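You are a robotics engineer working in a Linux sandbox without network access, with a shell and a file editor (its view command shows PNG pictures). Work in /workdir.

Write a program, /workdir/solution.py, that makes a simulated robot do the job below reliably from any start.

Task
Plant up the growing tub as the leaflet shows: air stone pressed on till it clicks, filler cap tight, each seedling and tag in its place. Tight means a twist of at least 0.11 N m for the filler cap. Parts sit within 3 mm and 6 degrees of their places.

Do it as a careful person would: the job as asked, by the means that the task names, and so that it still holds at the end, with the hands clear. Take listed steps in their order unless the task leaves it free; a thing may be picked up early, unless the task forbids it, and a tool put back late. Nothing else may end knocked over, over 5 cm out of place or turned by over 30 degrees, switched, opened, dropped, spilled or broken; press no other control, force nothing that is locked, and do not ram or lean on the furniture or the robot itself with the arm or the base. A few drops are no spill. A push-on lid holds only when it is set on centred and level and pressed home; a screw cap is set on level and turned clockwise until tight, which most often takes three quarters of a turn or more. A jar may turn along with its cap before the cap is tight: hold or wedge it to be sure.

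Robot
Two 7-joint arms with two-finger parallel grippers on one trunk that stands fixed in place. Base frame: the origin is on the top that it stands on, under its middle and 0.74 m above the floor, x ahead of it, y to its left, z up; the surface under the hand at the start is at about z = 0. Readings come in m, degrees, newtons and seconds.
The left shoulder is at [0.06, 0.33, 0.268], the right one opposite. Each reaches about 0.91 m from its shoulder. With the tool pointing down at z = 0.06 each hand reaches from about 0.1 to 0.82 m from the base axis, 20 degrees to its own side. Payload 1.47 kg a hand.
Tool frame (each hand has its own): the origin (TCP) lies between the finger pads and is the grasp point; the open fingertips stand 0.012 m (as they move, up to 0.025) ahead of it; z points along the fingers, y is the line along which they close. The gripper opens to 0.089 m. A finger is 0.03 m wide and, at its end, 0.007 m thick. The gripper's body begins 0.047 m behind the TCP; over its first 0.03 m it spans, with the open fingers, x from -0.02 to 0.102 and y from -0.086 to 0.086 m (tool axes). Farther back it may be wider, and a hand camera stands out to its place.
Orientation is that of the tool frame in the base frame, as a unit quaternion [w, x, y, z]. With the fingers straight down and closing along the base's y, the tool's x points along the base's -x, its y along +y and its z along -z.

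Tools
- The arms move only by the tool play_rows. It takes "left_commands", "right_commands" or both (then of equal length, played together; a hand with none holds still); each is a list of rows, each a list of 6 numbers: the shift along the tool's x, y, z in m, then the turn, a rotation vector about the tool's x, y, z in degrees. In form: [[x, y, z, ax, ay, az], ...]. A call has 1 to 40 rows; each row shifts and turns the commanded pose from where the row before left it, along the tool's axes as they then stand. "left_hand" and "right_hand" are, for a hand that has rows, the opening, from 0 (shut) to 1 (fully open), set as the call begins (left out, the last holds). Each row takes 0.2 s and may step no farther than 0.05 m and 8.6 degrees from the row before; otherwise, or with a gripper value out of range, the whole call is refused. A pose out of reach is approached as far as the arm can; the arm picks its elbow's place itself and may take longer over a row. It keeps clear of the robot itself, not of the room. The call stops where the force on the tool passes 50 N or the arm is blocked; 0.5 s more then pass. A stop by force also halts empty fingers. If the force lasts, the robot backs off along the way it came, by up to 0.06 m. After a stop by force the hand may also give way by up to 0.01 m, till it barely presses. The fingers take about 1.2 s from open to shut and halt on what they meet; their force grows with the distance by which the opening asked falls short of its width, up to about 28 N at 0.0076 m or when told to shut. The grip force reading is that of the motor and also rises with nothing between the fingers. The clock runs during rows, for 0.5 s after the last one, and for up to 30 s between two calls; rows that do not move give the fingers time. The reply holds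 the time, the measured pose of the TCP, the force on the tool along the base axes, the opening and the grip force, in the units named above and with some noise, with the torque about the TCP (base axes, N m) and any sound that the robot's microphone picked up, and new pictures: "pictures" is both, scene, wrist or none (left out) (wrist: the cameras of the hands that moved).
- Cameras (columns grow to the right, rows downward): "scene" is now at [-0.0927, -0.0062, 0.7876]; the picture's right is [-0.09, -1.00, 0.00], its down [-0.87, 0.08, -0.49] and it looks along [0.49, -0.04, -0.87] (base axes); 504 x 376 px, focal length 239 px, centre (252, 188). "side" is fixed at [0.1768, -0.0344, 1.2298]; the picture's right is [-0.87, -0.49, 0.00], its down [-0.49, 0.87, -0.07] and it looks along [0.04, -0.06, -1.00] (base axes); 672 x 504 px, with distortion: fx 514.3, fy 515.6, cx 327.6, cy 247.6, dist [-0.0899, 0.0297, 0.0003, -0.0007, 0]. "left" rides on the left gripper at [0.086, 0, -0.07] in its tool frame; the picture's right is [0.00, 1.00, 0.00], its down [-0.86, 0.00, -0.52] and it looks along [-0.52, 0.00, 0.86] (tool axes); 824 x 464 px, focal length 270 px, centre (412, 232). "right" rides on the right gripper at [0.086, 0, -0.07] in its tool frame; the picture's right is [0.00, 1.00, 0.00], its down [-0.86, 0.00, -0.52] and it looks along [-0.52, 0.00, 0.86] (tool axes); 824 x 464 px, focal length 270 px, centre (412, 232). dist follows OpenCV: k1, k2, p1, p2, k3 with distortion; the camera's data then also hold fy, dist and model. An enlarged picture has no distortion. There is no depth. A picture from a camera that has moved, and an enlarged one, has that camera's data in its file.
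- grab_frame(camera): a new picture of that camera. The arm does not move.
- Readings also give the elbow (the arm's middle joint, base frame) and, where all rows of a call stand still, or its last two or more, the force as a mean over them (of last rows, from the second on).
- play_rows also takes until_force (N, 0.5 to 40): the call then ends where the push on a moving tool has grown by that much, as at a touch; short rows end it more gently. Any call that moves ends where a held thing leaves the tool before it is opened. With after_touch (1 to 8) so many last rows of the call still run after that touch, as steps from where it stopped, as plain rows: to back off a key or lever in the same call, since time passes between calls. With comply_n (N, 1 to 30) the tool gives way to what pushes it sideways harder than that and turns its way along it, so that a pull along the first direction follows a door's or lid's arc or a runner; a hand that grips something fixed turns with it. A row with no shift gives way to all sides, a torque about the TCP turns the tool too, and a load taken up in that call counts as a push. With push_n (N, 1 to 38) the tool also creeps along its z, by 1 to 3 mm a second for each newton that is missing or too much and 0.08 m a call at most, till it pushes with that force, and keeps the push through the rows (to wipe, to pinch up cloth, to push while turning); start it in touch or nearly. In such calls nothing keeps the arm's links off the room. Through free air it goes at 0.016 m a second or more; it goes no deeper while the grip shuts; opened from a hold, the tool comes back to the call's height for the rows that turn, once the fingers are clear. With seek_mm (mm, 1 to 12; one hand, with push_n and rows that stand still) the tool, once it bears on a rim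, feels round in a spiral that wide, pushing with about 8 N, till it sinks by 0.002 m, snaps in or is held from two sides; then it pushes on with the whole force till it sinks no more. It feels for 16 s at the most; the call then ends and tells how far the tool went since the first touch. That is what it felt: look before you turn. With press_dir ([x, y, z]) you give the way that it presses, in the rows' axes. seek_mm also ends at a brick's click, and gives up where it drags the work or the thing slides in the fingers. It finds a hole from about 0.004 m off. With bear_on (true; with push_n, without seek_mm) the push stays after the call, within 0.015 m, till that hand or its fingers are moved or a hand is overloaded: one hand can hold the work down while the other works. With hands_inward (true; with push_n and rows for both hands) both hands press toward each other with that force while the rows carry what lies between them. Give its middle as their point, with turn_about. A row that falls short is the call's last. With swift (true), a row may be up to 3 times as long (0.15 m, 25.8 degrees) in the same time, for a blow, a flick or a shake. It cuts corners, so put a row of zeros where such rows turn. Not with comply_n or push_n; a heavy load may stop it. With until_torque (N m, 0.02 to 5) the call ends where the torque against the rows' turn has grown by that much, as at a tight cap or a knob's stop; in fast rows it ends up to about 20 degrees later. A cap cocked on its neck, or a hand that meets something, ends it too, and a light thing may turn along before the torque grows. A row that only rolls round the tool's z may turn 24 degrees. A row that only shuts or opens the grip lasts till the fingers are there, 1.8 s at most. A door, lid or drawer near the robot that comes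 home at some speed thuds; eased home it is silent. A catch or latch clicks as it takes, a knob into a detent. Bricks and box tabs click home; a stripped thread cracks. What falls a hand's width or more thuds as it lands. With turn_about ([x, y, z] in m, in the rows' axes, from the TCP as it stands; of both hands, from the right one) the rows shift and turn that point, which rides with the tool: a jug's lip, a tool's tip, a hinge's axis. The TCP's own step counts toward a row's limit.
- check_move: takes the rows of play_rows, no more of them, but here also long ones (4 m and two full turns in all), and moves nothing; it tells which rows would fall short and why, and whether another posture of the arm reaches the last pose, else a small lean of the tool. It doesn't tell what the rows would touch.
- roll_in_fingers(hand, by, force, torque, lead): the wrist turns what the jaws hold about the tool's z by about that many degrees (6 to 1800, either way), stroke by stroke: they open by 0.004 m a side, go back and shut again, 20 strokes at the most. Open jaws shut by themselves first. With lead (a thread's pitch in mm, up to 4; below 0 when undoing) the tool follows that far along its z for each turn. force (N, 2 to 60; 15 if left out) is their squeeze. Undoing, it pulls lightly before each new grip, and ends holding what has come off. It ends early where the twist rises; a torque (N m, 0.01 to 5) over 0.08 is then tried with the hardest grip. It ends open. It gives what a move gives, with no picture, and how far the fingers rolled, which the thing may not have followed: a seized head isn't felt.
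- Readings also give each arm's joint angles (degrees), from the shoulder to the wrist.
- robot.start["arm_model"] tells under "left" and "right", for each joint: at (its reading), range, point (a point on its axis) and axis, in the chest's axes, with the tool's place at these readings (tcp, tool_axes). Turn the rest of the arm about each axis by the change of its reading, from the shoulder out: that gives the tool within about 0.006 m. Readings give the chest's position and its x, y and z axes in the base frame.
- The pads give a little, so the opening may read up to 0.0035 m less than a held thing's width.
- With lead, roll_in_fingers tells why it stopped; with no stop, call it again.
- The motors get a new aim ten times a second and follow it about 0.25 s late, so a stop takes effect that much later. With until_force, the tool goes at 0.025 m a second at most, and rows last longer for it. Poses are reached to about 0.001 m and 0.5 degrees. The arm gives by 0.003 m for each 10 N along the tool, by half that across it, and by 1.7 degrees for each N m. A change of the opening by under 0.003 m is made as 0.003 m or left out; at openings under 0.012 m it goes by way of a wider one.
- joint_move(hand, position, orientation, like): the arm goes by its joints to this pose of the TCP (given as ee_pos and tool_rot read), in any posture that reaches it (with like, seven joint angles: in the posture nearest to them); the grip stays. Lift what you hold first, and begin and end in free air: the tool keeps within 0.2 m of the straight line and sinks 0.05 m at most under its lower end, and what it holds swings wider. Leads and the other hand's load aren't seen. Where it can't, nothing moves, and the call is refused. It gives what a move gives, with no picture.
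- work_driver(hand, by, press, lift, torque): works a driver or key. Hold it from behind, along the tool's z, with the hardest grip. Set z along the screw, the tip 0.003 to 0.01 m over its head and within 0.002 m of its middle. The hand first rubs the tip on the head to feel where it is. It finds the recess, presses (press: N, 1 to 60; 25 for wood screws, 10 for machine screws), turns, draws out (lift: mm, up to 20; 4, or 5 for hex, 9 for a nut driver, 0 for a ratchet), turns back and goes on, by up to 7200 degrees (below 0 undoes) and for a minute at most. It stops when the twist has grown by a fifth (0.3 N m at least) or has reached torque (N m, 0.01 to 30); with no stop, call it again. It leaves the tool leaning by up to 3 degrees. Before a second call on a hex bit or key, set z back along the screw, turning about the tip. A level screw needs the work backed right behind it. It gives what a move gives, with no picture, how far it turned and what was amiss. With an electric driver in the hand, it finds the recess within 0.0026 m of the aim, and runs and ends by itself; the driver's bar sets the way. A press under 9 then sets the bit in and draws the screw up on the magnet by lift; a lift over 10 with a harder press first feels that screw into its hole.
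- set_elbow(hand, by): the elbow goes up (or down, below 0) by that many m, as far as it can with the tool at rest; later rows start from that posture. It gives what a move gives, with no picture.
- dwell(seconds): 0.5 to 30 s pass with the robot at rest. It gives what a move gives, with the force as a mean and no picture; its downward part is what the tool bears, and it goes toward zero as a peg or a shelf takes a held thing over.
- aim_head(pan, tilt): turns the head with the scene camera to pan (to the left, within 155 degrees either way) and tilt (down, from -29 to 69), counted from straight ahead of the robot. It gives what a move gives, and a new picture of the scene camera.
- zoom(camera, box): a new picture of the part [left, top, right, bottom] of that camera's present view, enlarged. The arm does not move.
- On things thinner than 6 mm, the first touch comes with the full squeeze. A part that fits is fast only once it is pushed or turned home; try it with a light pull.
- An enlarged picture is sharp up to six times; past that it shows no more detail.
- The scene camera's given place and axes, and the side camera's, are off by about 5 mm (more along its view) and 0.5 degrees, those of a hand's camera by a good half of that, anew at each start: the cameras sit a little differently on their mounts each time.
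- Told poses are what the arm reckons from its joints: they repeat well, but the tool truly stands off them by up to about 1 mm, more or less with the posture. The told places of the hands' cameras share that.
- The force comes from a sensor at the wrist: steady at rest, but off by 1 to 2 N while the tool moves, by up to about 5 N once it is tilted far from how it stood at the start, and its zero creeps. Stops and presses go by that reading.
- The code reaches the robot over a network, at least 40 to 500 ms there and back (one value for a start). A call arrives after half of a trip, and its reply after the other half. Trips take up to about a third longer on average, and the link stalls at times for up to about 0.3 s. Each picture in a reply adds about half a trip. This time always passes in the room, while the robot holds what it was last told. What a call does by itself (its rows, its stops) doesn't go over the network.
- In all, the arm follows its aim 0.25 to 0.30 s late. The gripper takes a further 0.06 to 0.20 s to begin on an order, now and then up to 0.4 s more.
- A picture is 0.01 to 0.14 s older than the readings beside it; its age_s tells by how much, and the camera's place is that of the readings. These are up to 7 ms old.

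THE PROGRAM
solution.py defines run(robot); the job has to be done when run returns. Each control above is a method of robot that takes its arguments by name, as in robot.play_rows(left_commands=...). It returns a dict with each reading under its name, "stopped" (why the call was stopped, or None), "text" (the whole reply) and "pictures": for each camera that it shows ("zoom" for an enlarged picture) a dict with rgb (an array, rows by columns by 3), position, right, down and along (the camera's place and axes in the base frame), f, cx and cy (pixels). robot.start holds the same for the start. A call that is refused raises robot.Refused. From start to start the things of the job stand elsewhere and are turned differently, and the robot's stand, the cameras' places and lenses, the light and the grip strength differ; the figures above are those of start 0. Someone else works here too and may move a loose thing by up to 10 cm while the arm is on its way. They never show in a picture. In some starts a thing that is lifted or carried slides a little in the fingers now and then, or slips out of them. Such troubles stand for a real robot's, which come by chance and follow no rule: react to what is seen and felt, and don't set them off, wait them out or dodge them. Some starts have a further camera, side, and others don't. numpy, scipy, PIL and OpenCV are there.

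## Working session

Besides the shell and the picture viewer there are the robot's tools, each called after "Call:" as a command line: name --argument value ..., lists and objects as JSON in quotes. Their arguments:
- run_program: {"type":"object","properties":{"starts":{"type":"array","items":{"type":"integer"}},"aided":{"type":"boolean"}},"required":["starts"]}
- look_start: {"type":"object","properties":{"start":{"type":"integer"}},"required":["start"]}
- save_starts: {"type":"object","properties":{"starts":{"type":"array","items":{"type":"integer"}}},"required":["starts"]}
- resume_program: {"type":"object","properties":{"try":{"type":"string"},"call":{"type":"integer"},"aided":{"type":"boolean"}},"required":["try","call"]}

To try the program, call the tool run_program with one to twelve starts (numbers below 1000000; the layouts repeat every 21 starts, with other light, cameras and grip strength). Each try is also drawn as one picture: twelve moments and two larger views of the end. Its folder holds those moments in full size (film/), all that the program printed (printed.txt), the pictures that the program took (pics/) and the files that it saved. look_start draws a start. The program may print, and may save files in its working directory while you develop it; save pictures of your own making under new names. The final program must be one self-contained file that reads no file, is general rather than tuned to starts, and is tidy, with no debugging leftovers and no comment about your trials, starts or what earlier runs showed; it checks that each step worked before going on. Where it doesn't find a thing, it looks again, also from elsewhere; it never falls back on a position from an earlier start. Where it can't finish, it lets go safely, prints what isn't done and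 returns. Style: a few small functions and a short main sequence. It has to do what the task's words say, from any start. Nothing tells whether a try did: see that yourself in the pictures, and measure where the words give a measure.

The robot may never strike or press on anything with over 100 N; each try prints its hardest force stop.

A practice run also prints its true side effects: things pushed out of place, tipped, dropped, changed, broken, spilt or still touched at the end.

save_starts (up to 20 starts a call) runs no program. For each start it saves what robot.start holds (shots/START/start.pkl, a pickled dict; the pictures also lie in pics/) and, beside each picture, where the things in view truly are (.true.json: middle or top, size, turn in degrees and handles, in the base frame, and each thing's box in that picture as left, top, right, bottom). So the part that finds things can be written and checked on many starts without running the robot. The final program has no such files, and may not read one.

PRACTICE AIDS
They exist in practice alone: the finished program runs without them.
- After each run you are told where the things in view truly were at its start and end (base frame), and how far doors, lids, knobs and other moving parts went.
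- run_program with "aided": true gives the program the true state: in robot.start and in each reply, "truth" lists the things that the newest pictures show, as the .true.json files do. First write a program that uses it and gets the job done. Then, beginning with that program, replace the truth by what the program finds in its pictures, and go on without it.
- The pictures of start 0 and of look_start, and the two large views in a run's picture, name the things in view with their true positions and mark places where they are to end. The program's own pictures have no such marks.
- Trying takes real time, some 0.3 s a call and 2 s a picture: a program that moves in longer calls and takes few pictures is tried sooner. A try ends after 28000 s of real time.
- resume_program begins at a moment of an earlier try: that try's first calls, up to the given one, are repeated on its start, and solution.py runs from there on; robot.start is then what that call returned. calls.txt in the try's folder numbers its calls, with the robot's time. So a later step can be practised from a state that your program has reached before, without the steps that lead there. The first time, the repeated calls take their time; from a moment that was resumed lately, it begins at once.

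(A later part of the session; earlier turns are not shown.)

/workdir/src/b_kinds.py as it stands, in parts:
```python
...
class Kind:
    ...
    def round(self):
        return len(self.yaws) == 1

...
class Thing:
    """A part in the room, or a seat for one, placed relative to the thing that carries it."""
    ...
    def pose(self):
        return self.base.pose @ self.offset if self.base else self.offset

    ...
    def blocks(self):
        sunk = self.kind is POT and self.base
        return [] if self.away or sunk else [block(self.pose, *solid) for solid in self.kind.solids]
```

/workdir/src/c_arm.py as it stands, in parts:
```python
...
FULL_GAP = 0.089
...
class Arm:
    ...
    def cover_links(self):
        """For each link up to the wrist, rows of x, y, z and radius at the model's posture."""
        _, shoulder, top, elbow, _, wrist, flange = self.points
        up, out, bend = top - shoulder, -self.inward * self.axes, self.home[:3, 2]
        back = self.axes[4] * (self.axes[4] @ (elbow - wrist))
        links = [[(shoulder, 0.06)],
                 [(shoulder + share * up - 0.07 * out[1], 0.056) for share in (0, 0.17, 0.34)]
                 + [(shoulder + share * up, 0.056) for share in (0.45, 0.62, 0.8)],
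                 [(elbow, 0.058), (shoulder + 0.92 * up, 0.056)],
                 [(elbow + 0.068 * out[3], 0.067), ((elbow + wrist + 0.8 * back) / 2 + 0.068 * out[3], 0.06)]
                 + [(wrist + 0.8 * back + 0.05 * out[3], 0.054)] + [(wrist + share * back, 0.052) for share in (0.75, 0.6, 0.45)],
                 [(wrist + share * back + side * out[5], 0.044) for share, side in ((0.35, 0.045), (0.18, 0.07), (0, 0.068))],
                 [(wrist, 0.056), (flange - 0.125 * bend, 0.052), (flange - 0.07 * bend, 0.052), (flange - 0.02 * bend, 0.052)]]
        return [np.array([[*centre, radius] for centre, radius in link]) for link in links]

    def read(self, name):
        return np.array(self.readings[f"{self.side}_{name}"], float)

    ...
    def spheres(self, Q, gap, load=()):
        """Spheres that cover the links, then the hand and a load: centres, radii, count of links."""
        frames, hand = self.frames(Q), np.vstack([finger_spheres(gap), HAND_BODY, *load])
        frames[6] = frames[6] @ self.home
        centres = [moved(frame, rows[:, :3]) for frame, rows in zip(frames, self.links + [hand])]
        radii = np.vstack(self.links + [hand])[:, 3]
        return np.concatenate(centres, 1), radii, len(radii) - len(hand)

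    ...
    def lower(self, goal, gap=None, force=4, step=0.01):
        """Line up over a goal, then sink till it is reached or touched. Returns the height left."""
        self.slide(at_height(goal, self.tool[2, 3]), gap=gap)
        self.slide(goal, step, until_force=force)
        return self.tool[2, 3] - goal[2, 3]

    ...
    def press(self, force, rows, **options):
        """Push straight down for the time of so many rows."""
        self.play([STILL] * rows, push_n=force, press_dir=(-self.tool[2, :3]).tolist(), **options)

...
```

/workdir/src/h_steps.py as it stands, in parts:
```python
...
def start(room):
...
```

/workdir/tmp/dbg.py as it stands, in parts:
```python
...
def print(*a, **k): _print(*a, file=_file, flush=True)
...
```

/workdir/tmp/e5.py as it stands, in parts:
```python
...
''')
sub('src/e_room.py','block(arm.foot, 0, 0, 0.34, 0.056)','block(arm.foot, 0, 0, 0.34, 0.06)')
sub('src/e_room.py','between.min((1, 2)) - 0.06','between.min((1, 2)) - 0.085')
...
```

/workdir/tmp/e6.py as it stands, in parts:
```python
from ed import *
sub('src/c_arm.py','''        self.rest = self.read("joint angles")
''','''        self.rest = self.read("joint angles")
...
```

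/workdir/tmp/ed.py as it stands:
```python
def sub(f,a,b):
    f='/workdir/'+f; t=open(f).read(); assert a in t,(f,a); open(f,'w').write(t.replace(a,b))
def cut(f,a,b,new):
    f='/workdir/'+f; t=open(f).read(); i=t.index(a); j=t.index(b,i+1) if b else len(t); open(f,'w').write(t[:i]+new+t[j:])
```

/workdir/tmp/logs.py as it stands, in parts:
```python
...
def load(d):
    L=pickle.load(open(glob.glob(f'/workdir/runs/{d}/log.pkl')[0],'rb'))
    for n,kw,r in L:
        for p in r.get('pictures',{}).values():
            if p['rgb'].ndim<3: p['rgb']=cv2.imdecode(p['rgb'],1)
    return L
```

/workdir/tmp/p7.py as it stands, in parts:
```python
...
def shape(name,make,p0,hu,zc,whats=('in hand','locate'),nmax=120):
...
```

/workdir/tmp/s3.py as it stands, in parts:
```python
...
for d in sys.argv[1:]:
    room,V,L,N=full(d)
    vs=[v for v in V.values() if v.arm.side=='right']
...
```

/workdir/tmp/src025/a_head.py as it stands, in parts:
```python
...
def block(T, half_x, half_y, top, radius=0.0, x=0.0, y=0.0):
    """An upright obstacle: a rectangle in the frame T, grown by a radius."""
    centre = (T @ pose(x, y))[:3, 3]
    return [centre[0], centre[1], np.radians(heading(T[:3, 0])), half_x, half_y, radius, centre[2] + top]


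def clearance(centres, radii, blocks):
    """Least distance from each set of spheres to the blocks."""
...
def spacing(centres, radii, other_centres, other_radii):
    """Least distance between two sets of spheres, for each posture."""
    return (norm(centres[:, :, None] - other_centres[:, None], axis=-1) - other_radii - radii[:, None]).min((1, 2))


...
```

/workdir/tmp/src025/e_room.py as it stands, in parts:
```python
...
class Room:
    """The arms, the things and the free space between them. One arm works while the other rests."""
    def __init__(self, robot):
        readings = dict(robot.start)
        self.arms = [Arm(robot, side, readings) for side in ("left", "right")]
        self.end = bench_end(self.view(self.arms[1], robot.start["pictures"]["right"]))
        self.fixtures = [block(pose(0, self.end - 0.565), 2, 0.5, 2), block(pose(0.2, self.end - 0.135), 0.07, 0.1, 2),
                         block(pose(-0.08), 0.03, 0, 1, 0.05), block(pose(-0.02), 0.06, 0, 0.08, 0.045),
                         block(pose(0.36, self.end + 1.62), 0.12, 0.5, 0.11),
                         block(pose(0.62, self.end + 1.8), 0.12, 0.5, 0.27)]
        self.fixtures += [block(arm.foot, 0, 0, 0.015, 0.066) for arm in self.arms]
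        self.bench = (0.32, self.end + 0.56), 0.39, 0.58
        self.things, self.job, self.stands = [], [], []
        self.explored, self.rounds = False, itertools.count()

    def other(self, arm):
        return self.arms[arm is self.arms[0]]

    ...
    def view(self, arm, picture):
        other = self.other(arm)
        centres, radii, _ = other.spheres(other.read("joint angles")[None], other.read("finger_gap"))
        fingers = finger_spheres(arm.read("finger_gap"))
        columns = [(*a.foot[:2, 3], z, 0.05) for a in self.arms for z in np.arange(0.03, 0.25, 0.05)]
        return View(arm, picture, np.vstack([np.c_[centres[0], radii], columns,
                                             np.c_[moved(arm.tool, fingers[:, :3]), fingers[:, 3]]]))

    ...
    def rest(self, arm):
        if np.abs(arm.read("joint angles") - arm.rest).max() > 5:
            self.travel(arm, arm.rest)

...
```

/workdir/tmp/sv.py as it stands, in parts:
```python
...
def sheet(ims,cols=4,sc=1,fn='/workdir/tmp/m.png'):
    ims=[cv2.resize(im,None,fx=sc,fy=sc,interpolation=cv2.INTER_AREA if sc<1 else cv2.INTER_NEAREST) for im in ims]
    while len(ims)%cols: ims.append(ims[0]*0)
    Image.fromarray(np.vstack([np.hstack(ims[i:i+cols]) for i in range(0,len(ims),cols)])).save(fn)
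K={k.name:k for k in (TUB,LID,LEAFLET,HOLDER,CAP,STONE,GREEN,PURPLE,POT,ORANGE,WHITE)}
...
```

View /workdir/tmp/m.png

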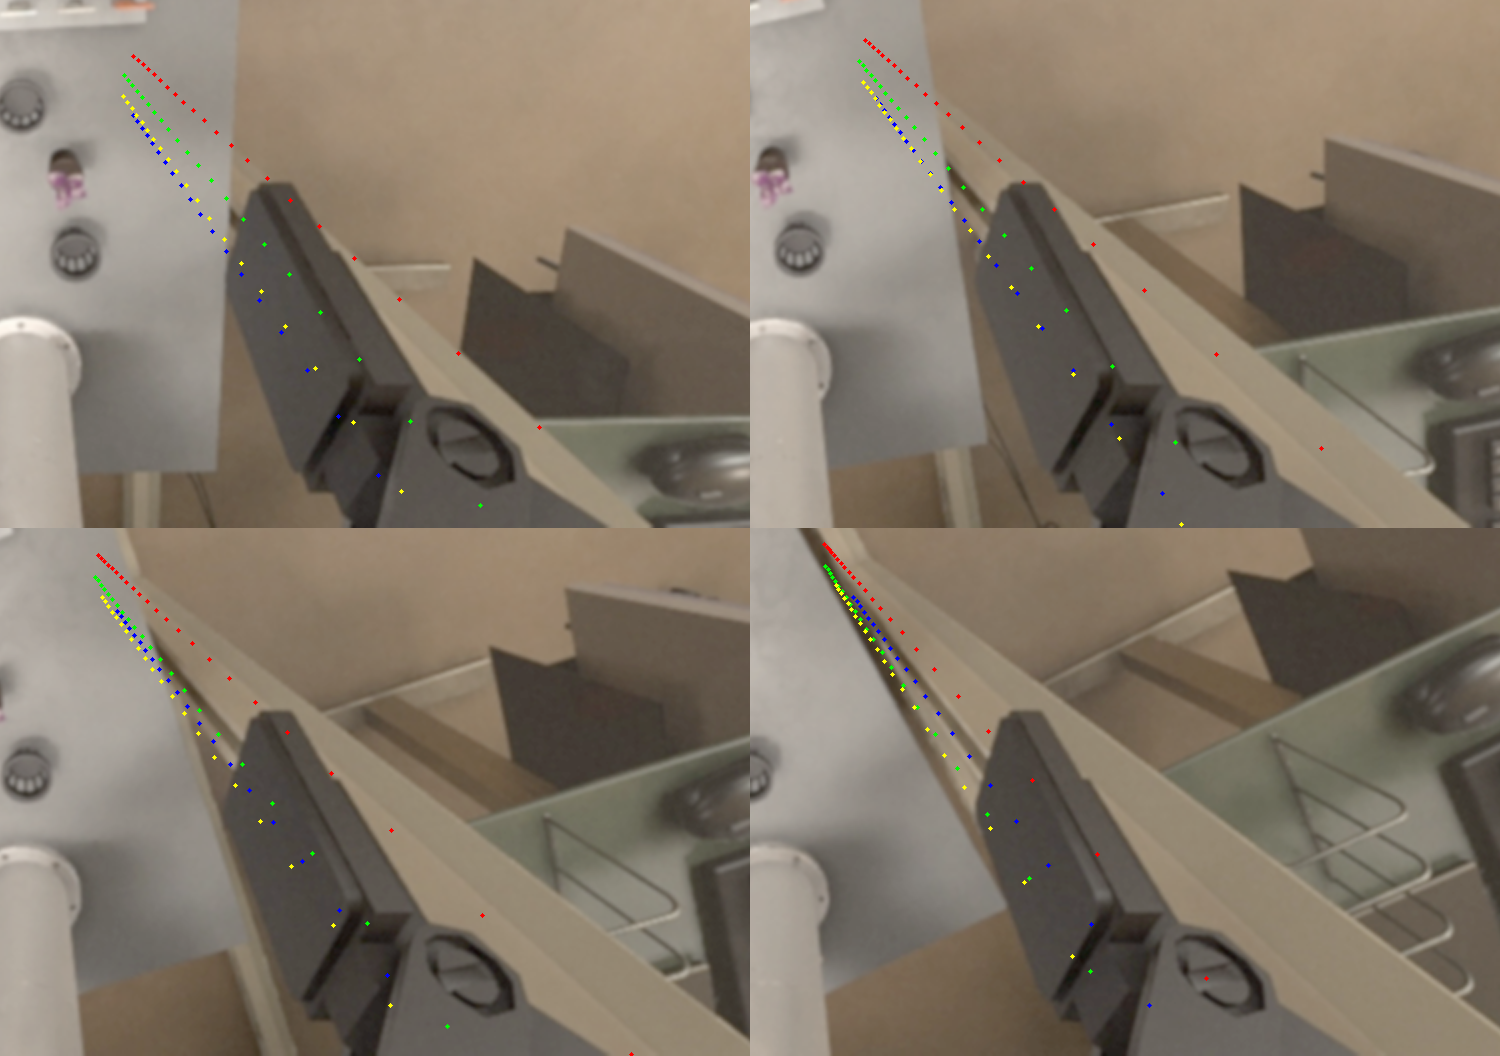

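```bash
cd /workdir; cat tmp/logs.py; cat >> tmp/sv.py <<'E'
class Lazy:
    """views on demand; room restored from the states of the run"""
    def __init__(s,d):
        import os
        s.L=L=pickle.load(open(f'/workdir/runs/{d}/log.pkl','rb')); s.d=d
        s.N=pickle.load(open(f'/workdir/runs/{d}/notes.pkl','rb'))
        f=f'/workdir/runs/{d}/states.pkl'; s.S=pickle.load(open(f,'rb')) if os.path.exists(f) else {}
        s.room=Room(types.SimpleNamespace(start=L[0][2])); s.rd=s.room.arms[0].readings
        s.ix={side:[i for i,(n,kw,r) in enumerate(L) if i and side in r.get('pictures',{})] for side in ('left','right')}
        if s.S: s.at(min(s.S))
    def at(s,call):
        S=s.S[max(k for k in s.S if k<=call)]; room=s.room; room.explored=True
        for name in ("things","job","stands"):
            setattr(room,name,[Thing(K[n],np.array(o),None,away) for n,o,b,away in S[name]])
            for t,(_,_,b,_) in zip(getattr(room,name),S[name]): t.base=None if b is None else room.things[b]
        for a,(m,gr,r,sn) in zip(room.arms,S["arms"]): a.mount,a.grey,a.rest,a.snags=np.array(m),np.array(gr),np.array(r),[np.array(x) for x in sn]
        s.go(call); return room
    def go(s,i):
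        for k in range(max(0,i-3),i+1): s.rd.update({a:b for a,b in s.L[k][2].items() if a!='pictures'})
    def __call__(s,i):
        s.go(i); r=s.L[i][2]
        side=[k for k in r['pictures'] if k in('left','right')][0]; p=dict(r['pictures'][side])
        if p['rgb'].ndim<3: p['rgb']=cv2.imdecode(p['rgb'],1)
        v=s.room.view(s.room.arms[side=='right'],p); v.i=i; v.truth=r.get('truth',[]); return v
    def views(s,a,b): return [s(i) for i in sorted(s.ix['left']+s.ix['right']) if a<=i<=b]
E
sed -i 's/room,V,L,N=full(d)/Z=Lazy(d); room=Z.room/; s/vs=\[v for v in V.values() if v.arm.side==.right.\]/vs=(Z(i) for i in Z.ix["right"][:90])/' tmp/s3.py; python3 tmp/s3.py 027_start94 027_start67 027_start69
```

```text
import pickle, cv2, numpy as np, glob
def load(d):
    L=pickle.load(open(glob.glob(f'/workdir/runs/{d}/log.pkl')[0],'rb'))
    for n,kw,r in L:
        for p in r.get('pictures',{}).values():
            if p['rgb'].ndim<3: p['rgb']=cv2.imdecode(p['rgb'],1)
    return L
027_start94 -0.5519999999999996 8
027_start67 -0.44799999999999957 16
027_start69 -0.4559999999999996 16
```

View /workdir/tmp/m.png

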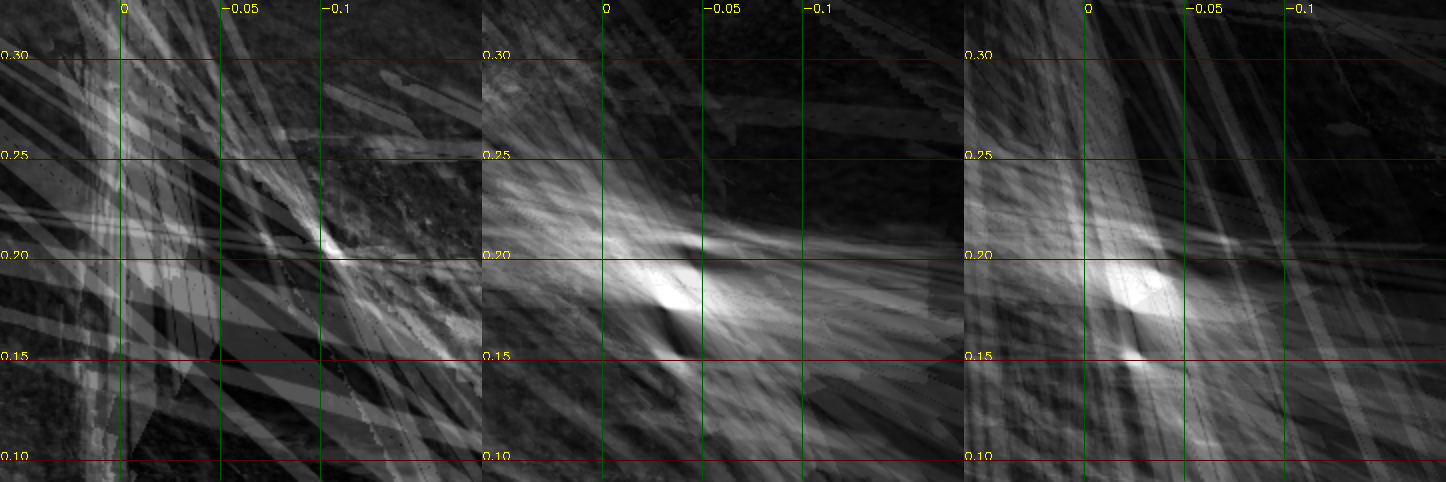

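```bash
cd /workdir; cat > tmp/s4.py <<'E'
import sys; sys.path.insert(0,'/workdir/tmp')
from sv import *
np.set_printoptions(linewidth=200,suppress=True,precision=3)
def parts(room,arm,Q,gap,load=()):
    centres, radii, links = arm.spheres(Q, gap, load); other=room.other(arm)
    theirs, tr, _ = other.spheres(other.rest[None], FULL_GAP)
    columns = [block(arm.foot, 0, 0, 0.34, 0.06), block(other.foot, 0, 0, 0.25, 0.052)]
    upper, wrist, lowest = slice(7), slice(links - 4, None), centres[..., 2] - radii
    o={f'fix{k}':clearance(centres,radii,[b]).min() for k,b in enumerate(room.fixtures)}
    for t in room.things:
        if t.blocks(): o[t.kind.name]=min(o.get(t.kind.name,9),clearance(centres,radii,t.blocks()).min())
    o.update(other=(spacing(centres, radii, theirs, tr) - 0.06).min(),self=spacing(centres[:, wrist], radii[wrist], centres[:, upper], radii[upper]).min(),col=clearance(centres[:, links:], radii[links:].clip(0.025), columns).min())
    return {k:round(float(v)*1000) for k,v in sorted(o.items(),key=lambda e:e[1])[:3]}
if __name__=='__main__':
    Z=Lazy('027_start94')
    for i in (351,372,695,697):
        room=Z.at(i-1); a=room.arms[1]; q0=a.read('joint angles'); q1=np.array(Z.L[i][1]['like'])
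        print(i,q0,q1.round(),parts(room,a,np.linspace(q0,q1,50),.089),parts(room,a,q1[None],.089))
    print(Z.L[695][2]['text'][-500:])
    for i in range(686,697): print(i,Z.L[i][0],Z.L[i][2]['right_joint angles'],Z.L[i][2]['right_ee_pos'])
    for d,i in (('027_start68',1228),('027_start63',1370)):
        Z=Lazy(d); room=Z.at(i)
        print(d,room.end,sorted(Z.S)[-22:])
        for a in room.arms: print(a.read('joint angles'),a.read('ee_pos'),a.rest.round(),parts(room,a,a.read('joint angles')[None],.089),parts(room,a,a.rest[None],.089))
E
python3 tmp/s4.py; grep -n "" runs/027_start68/notes.txt | grep -A14 "DROP.*seedling low" | tail -22 | cut -c1-170;  grep -n "" runs/027_start63/notes.txt | grep -A32 "DROP.*seedling way" | tail -32 | cut -c1-170
```

```text
351 [22.9 -9.9  1.7 94.8  0.3 95.  -0.2] [135. -66. -18. 157. -16.  88. -97.] {'fix1': -2, 'fix2': 3, 'fix0': 28} {'fix2': 19, 'fix1': 27, 'col': 46}
372 [ 23.8 -10.    0.9  95.    0.3  95.1   0.2] [ 146.  -70.  -10.  159.   -9.   91. -127.] {'fix2': -7, 'fix1': 0, 'col': 26} {'col': 26, 'self': 38, 'fix1': 59}
695 [123.2 -55.1  -9.1 154.5  -7.7  80.2  59.3] [136. -68. -17. 157. -16.  90.  59.] {'fix2': 11, 'fix1': 16, 'fix0': 46} {'fix1': 27, 'fix2': 36, 'fix0': 57}
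697 [128.9 -58.9 -13.2 155.3 -11.2  83.   60.3] [ 48. -35.   0. 125.   0.  90.   0.] {'fix1': -3, 'fix2': -2, 'fix0': 26} {'fix0': 82, 'fix1': 90, 'fix2': 183}
.0]
right_ft_torque: [0.05, 0.04, 0.0]
right_finger_gap: 0.0888
right_grip_force: 0.1
right_joint angles: [128.9, -58.9, -13.2, 155.3, -11.2, 83.0, 60.3]
right_elbow: [0.2101, -0.4971, 0.463]
the right upper arm leant on something, up to 43 N
chest position: [-0.0001, 0.0002, 0.2679]
chest axes: [[1.0, 0.0, 0.0], [0.0, 1.0, 0.0], [0.0, 0.0, 1.0]]
hardest press of base, trunk or arm so far: 346 N
stops so far: 3
stopped (right hand): the arm was blocked; the commanded pose is now the measured one
179:     [959] t=1962.6 play_rows the force on the tool changed by as much as w []
180:[959] short purple seedling d=[ 0.1 -0.4 -0.7] -0.0/0.1
181:[963] check purple seedling d=[-0.3  0.6 -0.1] 0.1/1.7 ERR=[ 0.6  2.7 -0.1] tilt 0 0.67
182:[984] identify purple seedling d=[-0.6 -1.3  0. ] -59.2/0.0 ERR=[ 0.4 -0.3  0. ] tilt 0 1.02 6 
183:[984] CARRY purple seedling right 0.0 -> 0.0 lean 0.0 0.0 14.23 26.0
184:[988] locate purple seedling d=[0.  0.2 0. ] 0.4/0.0 ERR=[ 0.5 -0.1 -0. ] tilt 0 [0.8202]
--
205:DROP purple seedling low [ 0.386 -0.588  0.156]
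206:SETBACK the purple seedling is not in the fingers
207:[1143] identify purple seedling d=[ 47.4  -4.  -99.7] 1.2/0.0 ERR=[-7.1 -1.9 22. ] tilt 86 0.57 6 
208:[1165] identify purple seedling d=[ 76.1 -61.  -85.6] 88.6/86.0 ERR=[ 19.4 -20.2  -0.1] tilt 86 0.51 6 
209:[1189] identify purple seedling d=[-183.6  409.3  -11.7] 92.9/68.5 ERR=[-150.   -33.5   -2.7] tilt 0 0.5 6 
210:[1205] identify purple seedling d=[-190.4 -105.   -85.6] 100.6/86.0 ERR=[-255.6  -65.5   -0.1] tilt 86 0.43 4 
211:[1228] identify purple seedling d=[-39.3 385.8   3.4] 129.8/86.0 ERR=[-31.  -66.3   0.9] tilt 0 0.64 6 
212:SETBACK there is no free way for the right arm
213:SETBACK there is no free way for the right arm
214:SETBACK there is no free way for the right arm
215:SETBACK there is no free way for the right arm
216:SETBACK there is no free way for the right arm
217:GAVE UP the net pot could not be put in its place
218:SETBACK there is no free way for the right arm
219:SETBACK there is no free way for the right arm
182:SETBACK the purple seedling is not in the fingers
183:[895] identify purple seedling d=[ -26.7   20.3 -178.9] 131.9/86.0 ERR=[ 1.5  0.1 -0.1] tilt 86 0.92 6 
184:[917] identify net pot d=[0. 0. 0.] 0.0/0.0 ERR=[ 0.6  0.6 -0. ] tilt 0 1.0 6 lid
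185:SETBACK no arm can take the purple seedling to its place
186:     [949] t=1894.7 play_rows the force on the tool changed by as much as w []
187:[959] identify purple seedling d=[-0.2  0.2  0. ] -0.0/86.0 ERR=[ 1.3  0.4 -0.1] tilt 86 0.81 6 
188:[981] identify purple seedling d=[-207.9   -0.4   82. ] -16.1/77.7 ERR=[-66.8  38.3  -0.5] tilt 0 0.54 6 
189:[1002] identify purple seedling d=[-73.4 114.8  51.8] 85.3/0.0 ERR=[ 41.5 125.9   0. ] tilt 0 0.48 6 lid
190:[1024] identify purple seedling d=[-138.6 -361.5    0. ] -3.6/86.0 ERR=[-106.8 -302.5   -0.1] tilt 86 0.43 6 
191:SETBACK there is no free way for the right arm
192:     [1055] t=2132.0 play_rows the force on the tool changed by as much as w []
193:[1065] identify purple seedling d=[-0.1  0.3  0. ] 0.0/86.0 ERR=[ 1.5  0.4 -0.1] tilt 86 0.8 6 
194:[1087] identify purple seedling d=[-177.1  140.2   73.1] 12.2/69.3 ERR=[-25.8 153.8  -3.9] tilt 0 0.47 6 
195:[1108] identify purple seedling d=[-73.5 114.8  51.8] 85.3/0.0 ERR=[ 41.4 126.    0. ] tilt 0 0.43 6 lid
196:[1131] identify purple seedling d=[-151.4 -327.2    0. ] 4.0/86.0 ERR=[ -96.7 -340.5   -0.1] tilt 86 0.54 6 
197:SETBACK there is no free way for the right arm
198:     [1162] t=2375.2 play_rows the force on the tool changed by as much as w []
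199:[1172] identify purple seedling d=[0.1 0.3 0. ] 0.0/86.0 ERR=[ 1.6  0.5 -0.1] tilt 86 0.79 6 
200:[1194] identify purple seedling d=[-176.2  140.2   73.6] 17.7/68.8 ERR=[-25.1 154.   -3.1] tilt 0 0.5 6 
201:[1215] identify purple seedling d=[-197.3   -5.9   77.8] -21.8/73.6 ERR=[-74.6  41.9  -2. ] tilt 0 0.58 6 
202:[1238] identify purple seedling d=[-135.4 -322.5   22.9] -9.2/112.1 ERR=[-109.8 -337.3    5.4] tilt 86 0.48 6 
203:[1261] identify purple seedling d=[-107.3  -29.4   89. ] -4.0/86.0 ERR=[-10.8  16.1   0.9] tilt 0 0.42 6 
204:SETBACK there is no free way for the right arm
205:GAVE UP the net pot could not be put in its place
206:     [1294] t=2668.2 play_rows the force on the tool changed by as much as w []
207:[1304] identify purple seedling d=[-0.2  0.3  0. ] 0.0/86.0 ERR=[ 1.4  0.3 -0.1] tilt 86 0.81 6 
208:[1326] identify purple seedling d=[-207.9   -0.3   81.3] -18.1/76.2 ERR=[-67.6  38.1  -0.3] tilt 0 0.55 6 
209:[1347] identify purple seedling d=[-178.9  141.3   73.2] 10.3/76.6 ERR=[-27.1 153.7  -8.6] tilt 0 0.42 6 
210:[1370] identify purple seedling d=[-136.6 -367.4    8.5] -15.3/73.4 ERR=[ -27.1 -319.1  -71.2] tilt 0 0.45 6 
211:SETBACK there is no free way for the right arm
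212:     [1401] t=2887.8 play_rows the force on the tool changed by as much as w []
213:[1411] identify purple seedling d=[-0.3  0.1  0. ] -0.0/86.0 ERR=[ 1.2  0.4 -0.1] tilt 86 0.82 6 Traceback (most recent call last):
  File "/workdir/tmp/s4.py", line 20, in <module>
    for i in range(686,697): print(i,Z.L[i][0],Z.L[i][2]['right_joint angles'],Z.L[i][2]['right_ee_pos'])
                                               ~~~~~~~~~^^^^^^^^^^^^^^^^^^^^^^
KeyError: 'right_joint angles'
```

```bash
cd /workdir; cat > tmp/s5.py <<'E'
import sys; sys.path.insert(0,'/workdir/tmp')
from sv import *
outs=[]
for d in sorted(glob.glob('/workdir/shots/*')):
    st=pickle.load(open(d+'/start.pkl','rb'))
    if 'side' not in st['pictures']: continue
    room=Room(types.SimpleNamespace(start=st)); p=st['pictures']['side']
    R=np.array([p['right'],p['down'],p['along']]); t=np.array(p['position'])
    Km=np.array([[p['f'],0,p['cx']-.5],[0,p.get('fy',p['f']),p['cy']-.5],[0,0,1]]); dist=np.array(p.get('dist',[0]*5),float)
    for a in room.arms:
        c,rad,links=a.spheres(a.read('joint angles')[None],.089); c=c[0]
        loc=(c-t)@R.T; uv=cv2.projectPoints(loc,np.zeros(3),np.zeros(3),Km,dist)[0][:,0]
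        im=cv2.resize(p['rgb'],None,fx=2,fy=2,interpolation=cv2.INTER_CUBIC).copy()
        for k in range(links):
            cv2.circle(im,tuple(((uv[k]+.5)*2).astype(int)),int(2*rad[k]/loc[k,2]*p['f']),(255,0,0) if k<9 else (0,255,0),1)
        e=((uv[7]+.5)*2).astype(int); im=np.pad(im,((400,400),(400,400),(0,0)))
        if 60<e[0]<1280 and 60<e[1]<950: outs.append(im[e[1]+400-180:e[1]+400+180,e[0]+400-180:e[0]+400+180])
print(len(outs)); sheet(outs[:8],4)
E
python3 tmp/s5.py
```

```text
29
```

View /workdir/tmp/m.png

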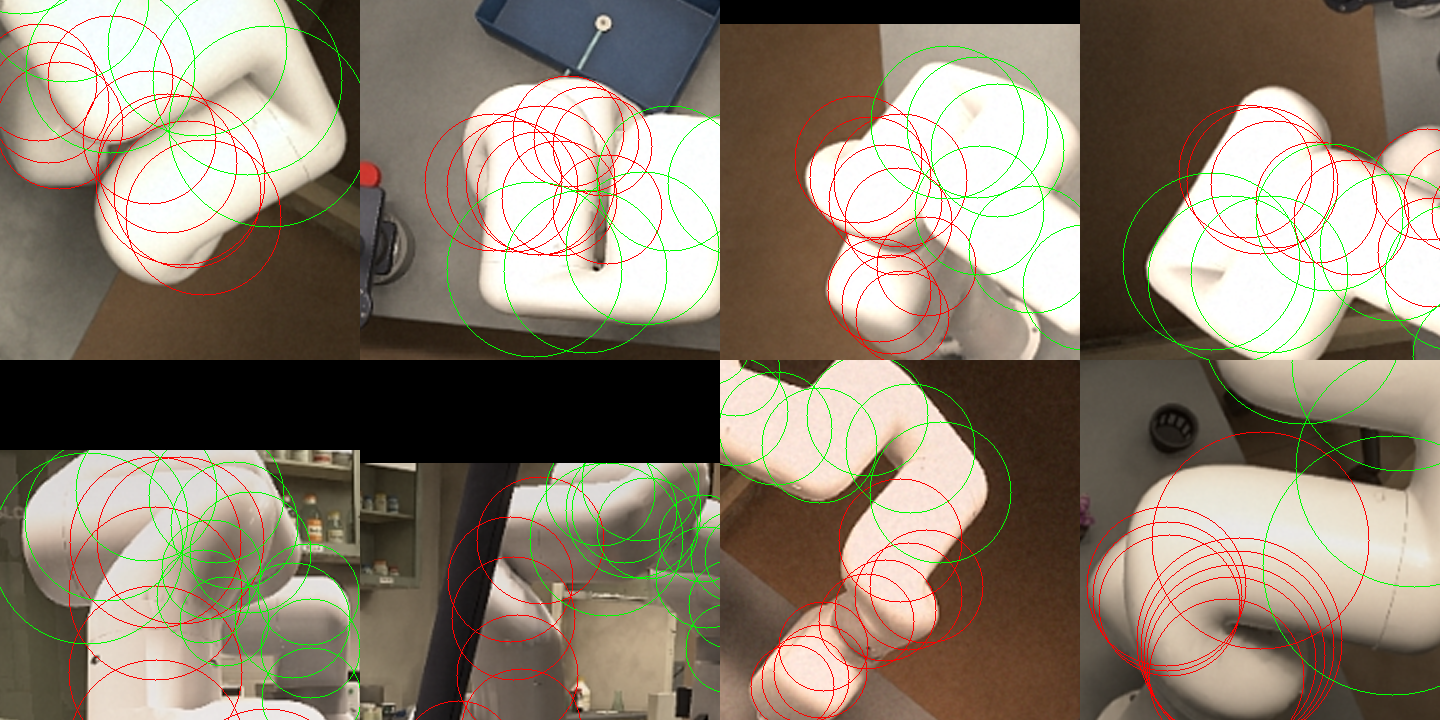

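```bash
cd /workdir; cp -r src tmp/src027; python3 - <<'E'
import sys; sys.path.insert(0,'tmp')
from ed import sub
sub('src/c_arm.py',"[(elbow, 0.058), (shoulder + 0.92 * up, 0.056)],","[(elbow, 0.058), (elbow - 0.035 * out[3], 0.056), (shoulder + 0.92 * up, 0.056)]\n                 + [(shoulder + 0.96 * up - 0.028 * out[3], 0.052)],")
s=open('tmp/s5.py').read()
s=s.replace("""        for k in range(links):
            cv2.circle(im,tuple(((uv[k]+.5)*2).astype(int)),int(2*rad[k]/loc[k,2]*p['f']),(255,0,0) if k<9 else (0,255,0),1)
""","""        m=np.zeros(im.shape[:2],np.uint8)
        for k in range(len(rad)):
            cv2.circle(m,tuple(((uv[k]+.5)*2).astype(int)),int(2*rad[k]/loc[k,2]*p['f']),255,-1)
        cv2.drawContours(im,cv2.findContours(m,cv2.RETR_LIST,cv2.CHAIN_APPROX_NONE)[0],-1,(255,0,0),1)
""").replace("outs[:8],4","outs[:20],5,0.8")
open('tmp/s5.py','w').write(s)
E
python3 tmp/s5.py
```

```text
29
```

View /workdir/tmp/m.png

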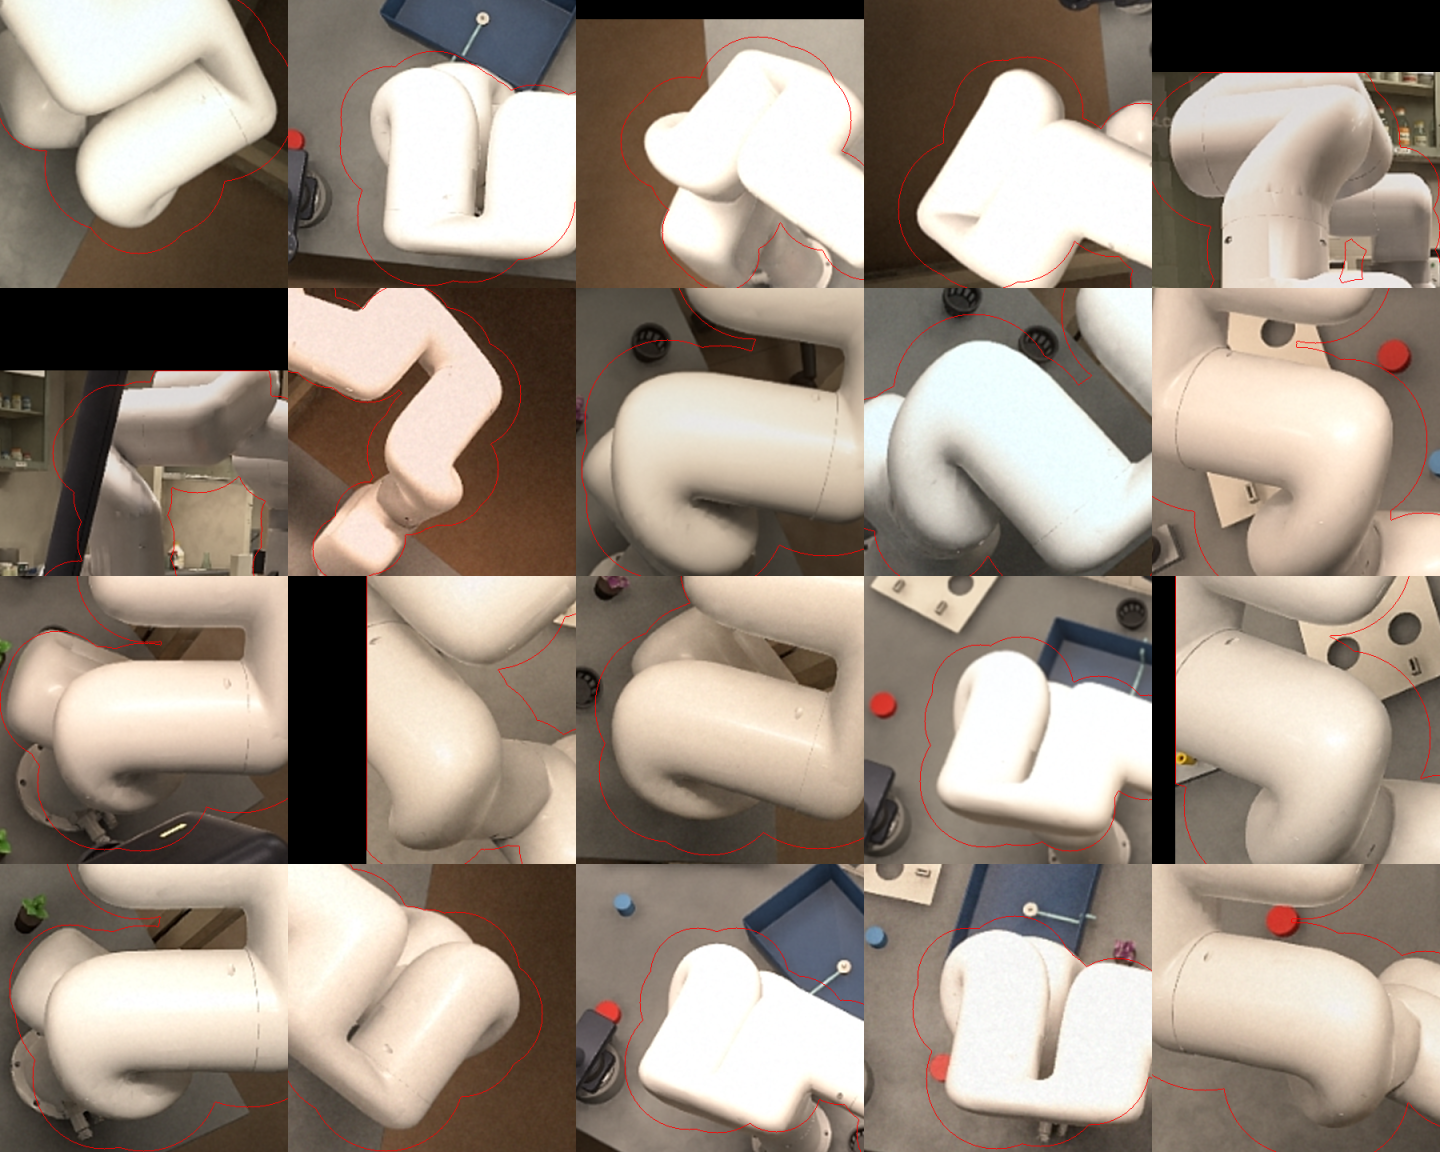

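```bash
cd /workdir; sed -i '/print(Z.L\[695\]/d; /for i in range(686/d' tmp/s4.py; python3 - <<'E'
import sys; sys.path.insert(0,'tmp')
from ed import sub
sub('src/e_room.py',"block(pose(0, self.end - 0.565), 2, 0.5, 2), block(pose(0.2, self.end - 0.135), 0.07, 0.1, 2),","block(pose(0, self.end - 0.558), 2, 0.5, 2), block(pose(0.18, self.end - 0.13), 0.03, 0.1, 2, 0.012),")
s=open('tmp/s4.py').read()
s=s.replace("parts(room,a,q1[None],.089))","parts(room,a,q1[None],.089),'stop',parts(room,a,np.array(Z.L[i][2]['right_joint angles'])[None],.089))")
open('tmp/s4.py','w').write(s)
E
sed -i 's/upper, wrist, lowest = slice(7)/upper, wrist, lowest = slice(7)/' tmp/s4.py; python3 tmp/s4.py | cut -c1-260; for d in runs/02[1-7]*; do python3 - $d <<'E'
import sys,pickle,re
L=pickle.load(open(sys.argv[1]+'/log.pkl','rb'))
for i,(n,kw,r) in enumerate(L):
    t=r.get('text','')
    m=[l for l in t.split('\n') if 'leant' in l or 'blocked' in l or 'touch' in l.lower() and 'arm' in l]
    if m: print(sys.argv[1],i,n,[x[:70] for x in m],re.findall('hardest press.*',t))
E
done
```

```text
351 [22.9 -9.9  1.7 94.8  0.3 95.  -0.2] [135. -66. -18. 157. -16.  88. -97.] {'fix1': -30, 'fix2': 3, 'fix0': 10} {'fix1': -10, 'fix2': 19, 'fix0': 30} stop {'fix1': -12, 'fix0': 17, 'fix2': 26}
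372 [ 23.8 -10.    0.9  95.    0.3  95.1   0.2] [ 146.  -70.  -10.  159.   -9.   91. -127.] {'fix1': -30, 'fix2': -7, 'fix0': 10} {'col': 26, 'fix1': 32, 'self': 38} stop {'fix1': -22, 'fix2': -8, 'fix0': 9}
695 [123.2 -55.1  -9.1 154.5  -7.7  80.2  59.3] [136. -68. -17. 157. -16.  90.  59.] {'fix1': -19, 'fix2': 11, 'fix0': 21} {'fix1': -8, 'fix0': 29, 'fix2': 36} stop {'fix1': -14, 'fix2': 19, 'fix0': 26}
697 [128.9 -58.9 -13.2 155.3 -11.2  83.   60.3] [ 48. -35.   0. 125.   0.  90.   0.] {'fix1': -26, 'fix2': -2, 'fix0': 10} {'fix0': 75, 'fix1': 89, 'fix2': 183} stop {'fix1': -12, 'fix2': 10, 'fix0': 28}
027_start68 -0.6519999999999997 [564, 581, 623, 647, 671, 694, 710, 751, 795, 839, 862, 878, 940, 984, 1007, 1023, 1085, 1101, 1244, 1245, 1246, 1247]
[ 61.1  -2.2   7.9 115.7   0.7  66.5 143.4] [ 0.224 -0.102  0.25 ] [-50. -33.   0. 120.   0.  73.   0.] {'other': 30, 'purple seedling': 108, 'green seedling': 115} {'fix2': 96, 'fix6': 193, 'fix5': 216}
[-48.  -32.7  -1.4 120.   -0.8  72.7   0.6] [ 0.305 -0.621  0.43 ] [-50. -33.   0. 120.  -0.  73.   0.] {'fix1': 2, 'fix0': 19, 'fix2': 99} {'fix1': 2, 'fix0': 19, 'fix2': 96}
027_start63 -0.5559999999999996 [767, 813, 837, 854, 917, 1024, 1131, 1263, 1370, 1501, 1632, 1784, 1800, 1972, 2018, 2034, 2182, 2206, 2230, 2254, 2268, 2416]
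[-48.9 -33.   -0.8 120.4  -0.5  72.3   0.6] [0.304 0.621 0.43 ] [-50. -33.  -0. 120.  -0.  73.  -0.] {'fix2': 97, 'fix6': 193, 'tub': 242} {'fix2': 96, 'fix6': 193, 'tub': 242}
[-34.4 -40.3   1.9 147.7   0.8  72.5 116.4] [ 0.294 -0.479  0.25 ] [-30. -33.  -0. 120.   0.  73.  -0.] {'fix1': 26, 'fix0': 47, 'fix2': 102} {'fix0': 16, 'fix1': 30, 'fix2': 128}
runs/022_start38 204 joint_move ['the right forearm leant on something, up to 36 N', 'stopped (right hand): the arm was blocked (forearm on something outsid'] []
runs/022_start38 251 joint_move ['the right forearm leant on something, up to 41 N', 'stopped (right hand): the arm was blocked (forearm on something outsid'] ['hardest press of base, trunk or arm so far: 39 N']
runs/022_start39 272 joint_move ['the right forearm leant on something, up to 21 N', 'stopped (right hand): the arm was blocked; the commanded pose is now t'] []
runs/022_start41 187 joint_move ['the right forearm leant on something, up to 34 N', 'stopped (right hand): the arm was blocked; the commanded pose is now t'] ['hardest press of base, trunk or arm so far: 33 N']
runs/022_start41 211 joint_move ['the right forearm leant on something, up to 16 N', 'stopped (right hand): the arm was blocked; the commanded pose is now t'] ['hardest press of base, trunk or arm so far: 33 N']
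runs/027_start94 351 joint_move ['the right upper arm leant on something, up to 75 N', 'stopped (right hand): the arm was blocked (upper arm on something outs'] ['hardest press of base, trunk or arm so far: 71 N']
runs/027_start94 372 joint_move ['the right upper arm leant on something, up to 354 N', 'stopped (right hand): the arm was blocked (upper arm on something outs'] ['hardest press of base, trunk or arm so far: 346 N']
runs/027_start94 373 joint_move ['the right upper arm leant on something, up to 9 N'] ['hardest press of base, trunk or arm so far: 346 N']
runs/027_start94 695 joint_move ['the right upper arm leant on something, up to 43 N', 'stopped (right hand): the arm was blocked; the commanded pose is now t'] ['hardest press of base, trunk or arm so far: 346 N']
runs/027_start94 697 joint_move ['the right upper arm leant on something, up to 71 N', 'stopped (right hand): the arm was blocked (upper arm on something outs'] ['hardest press of base, trunk or arm so far: 346 N']
```

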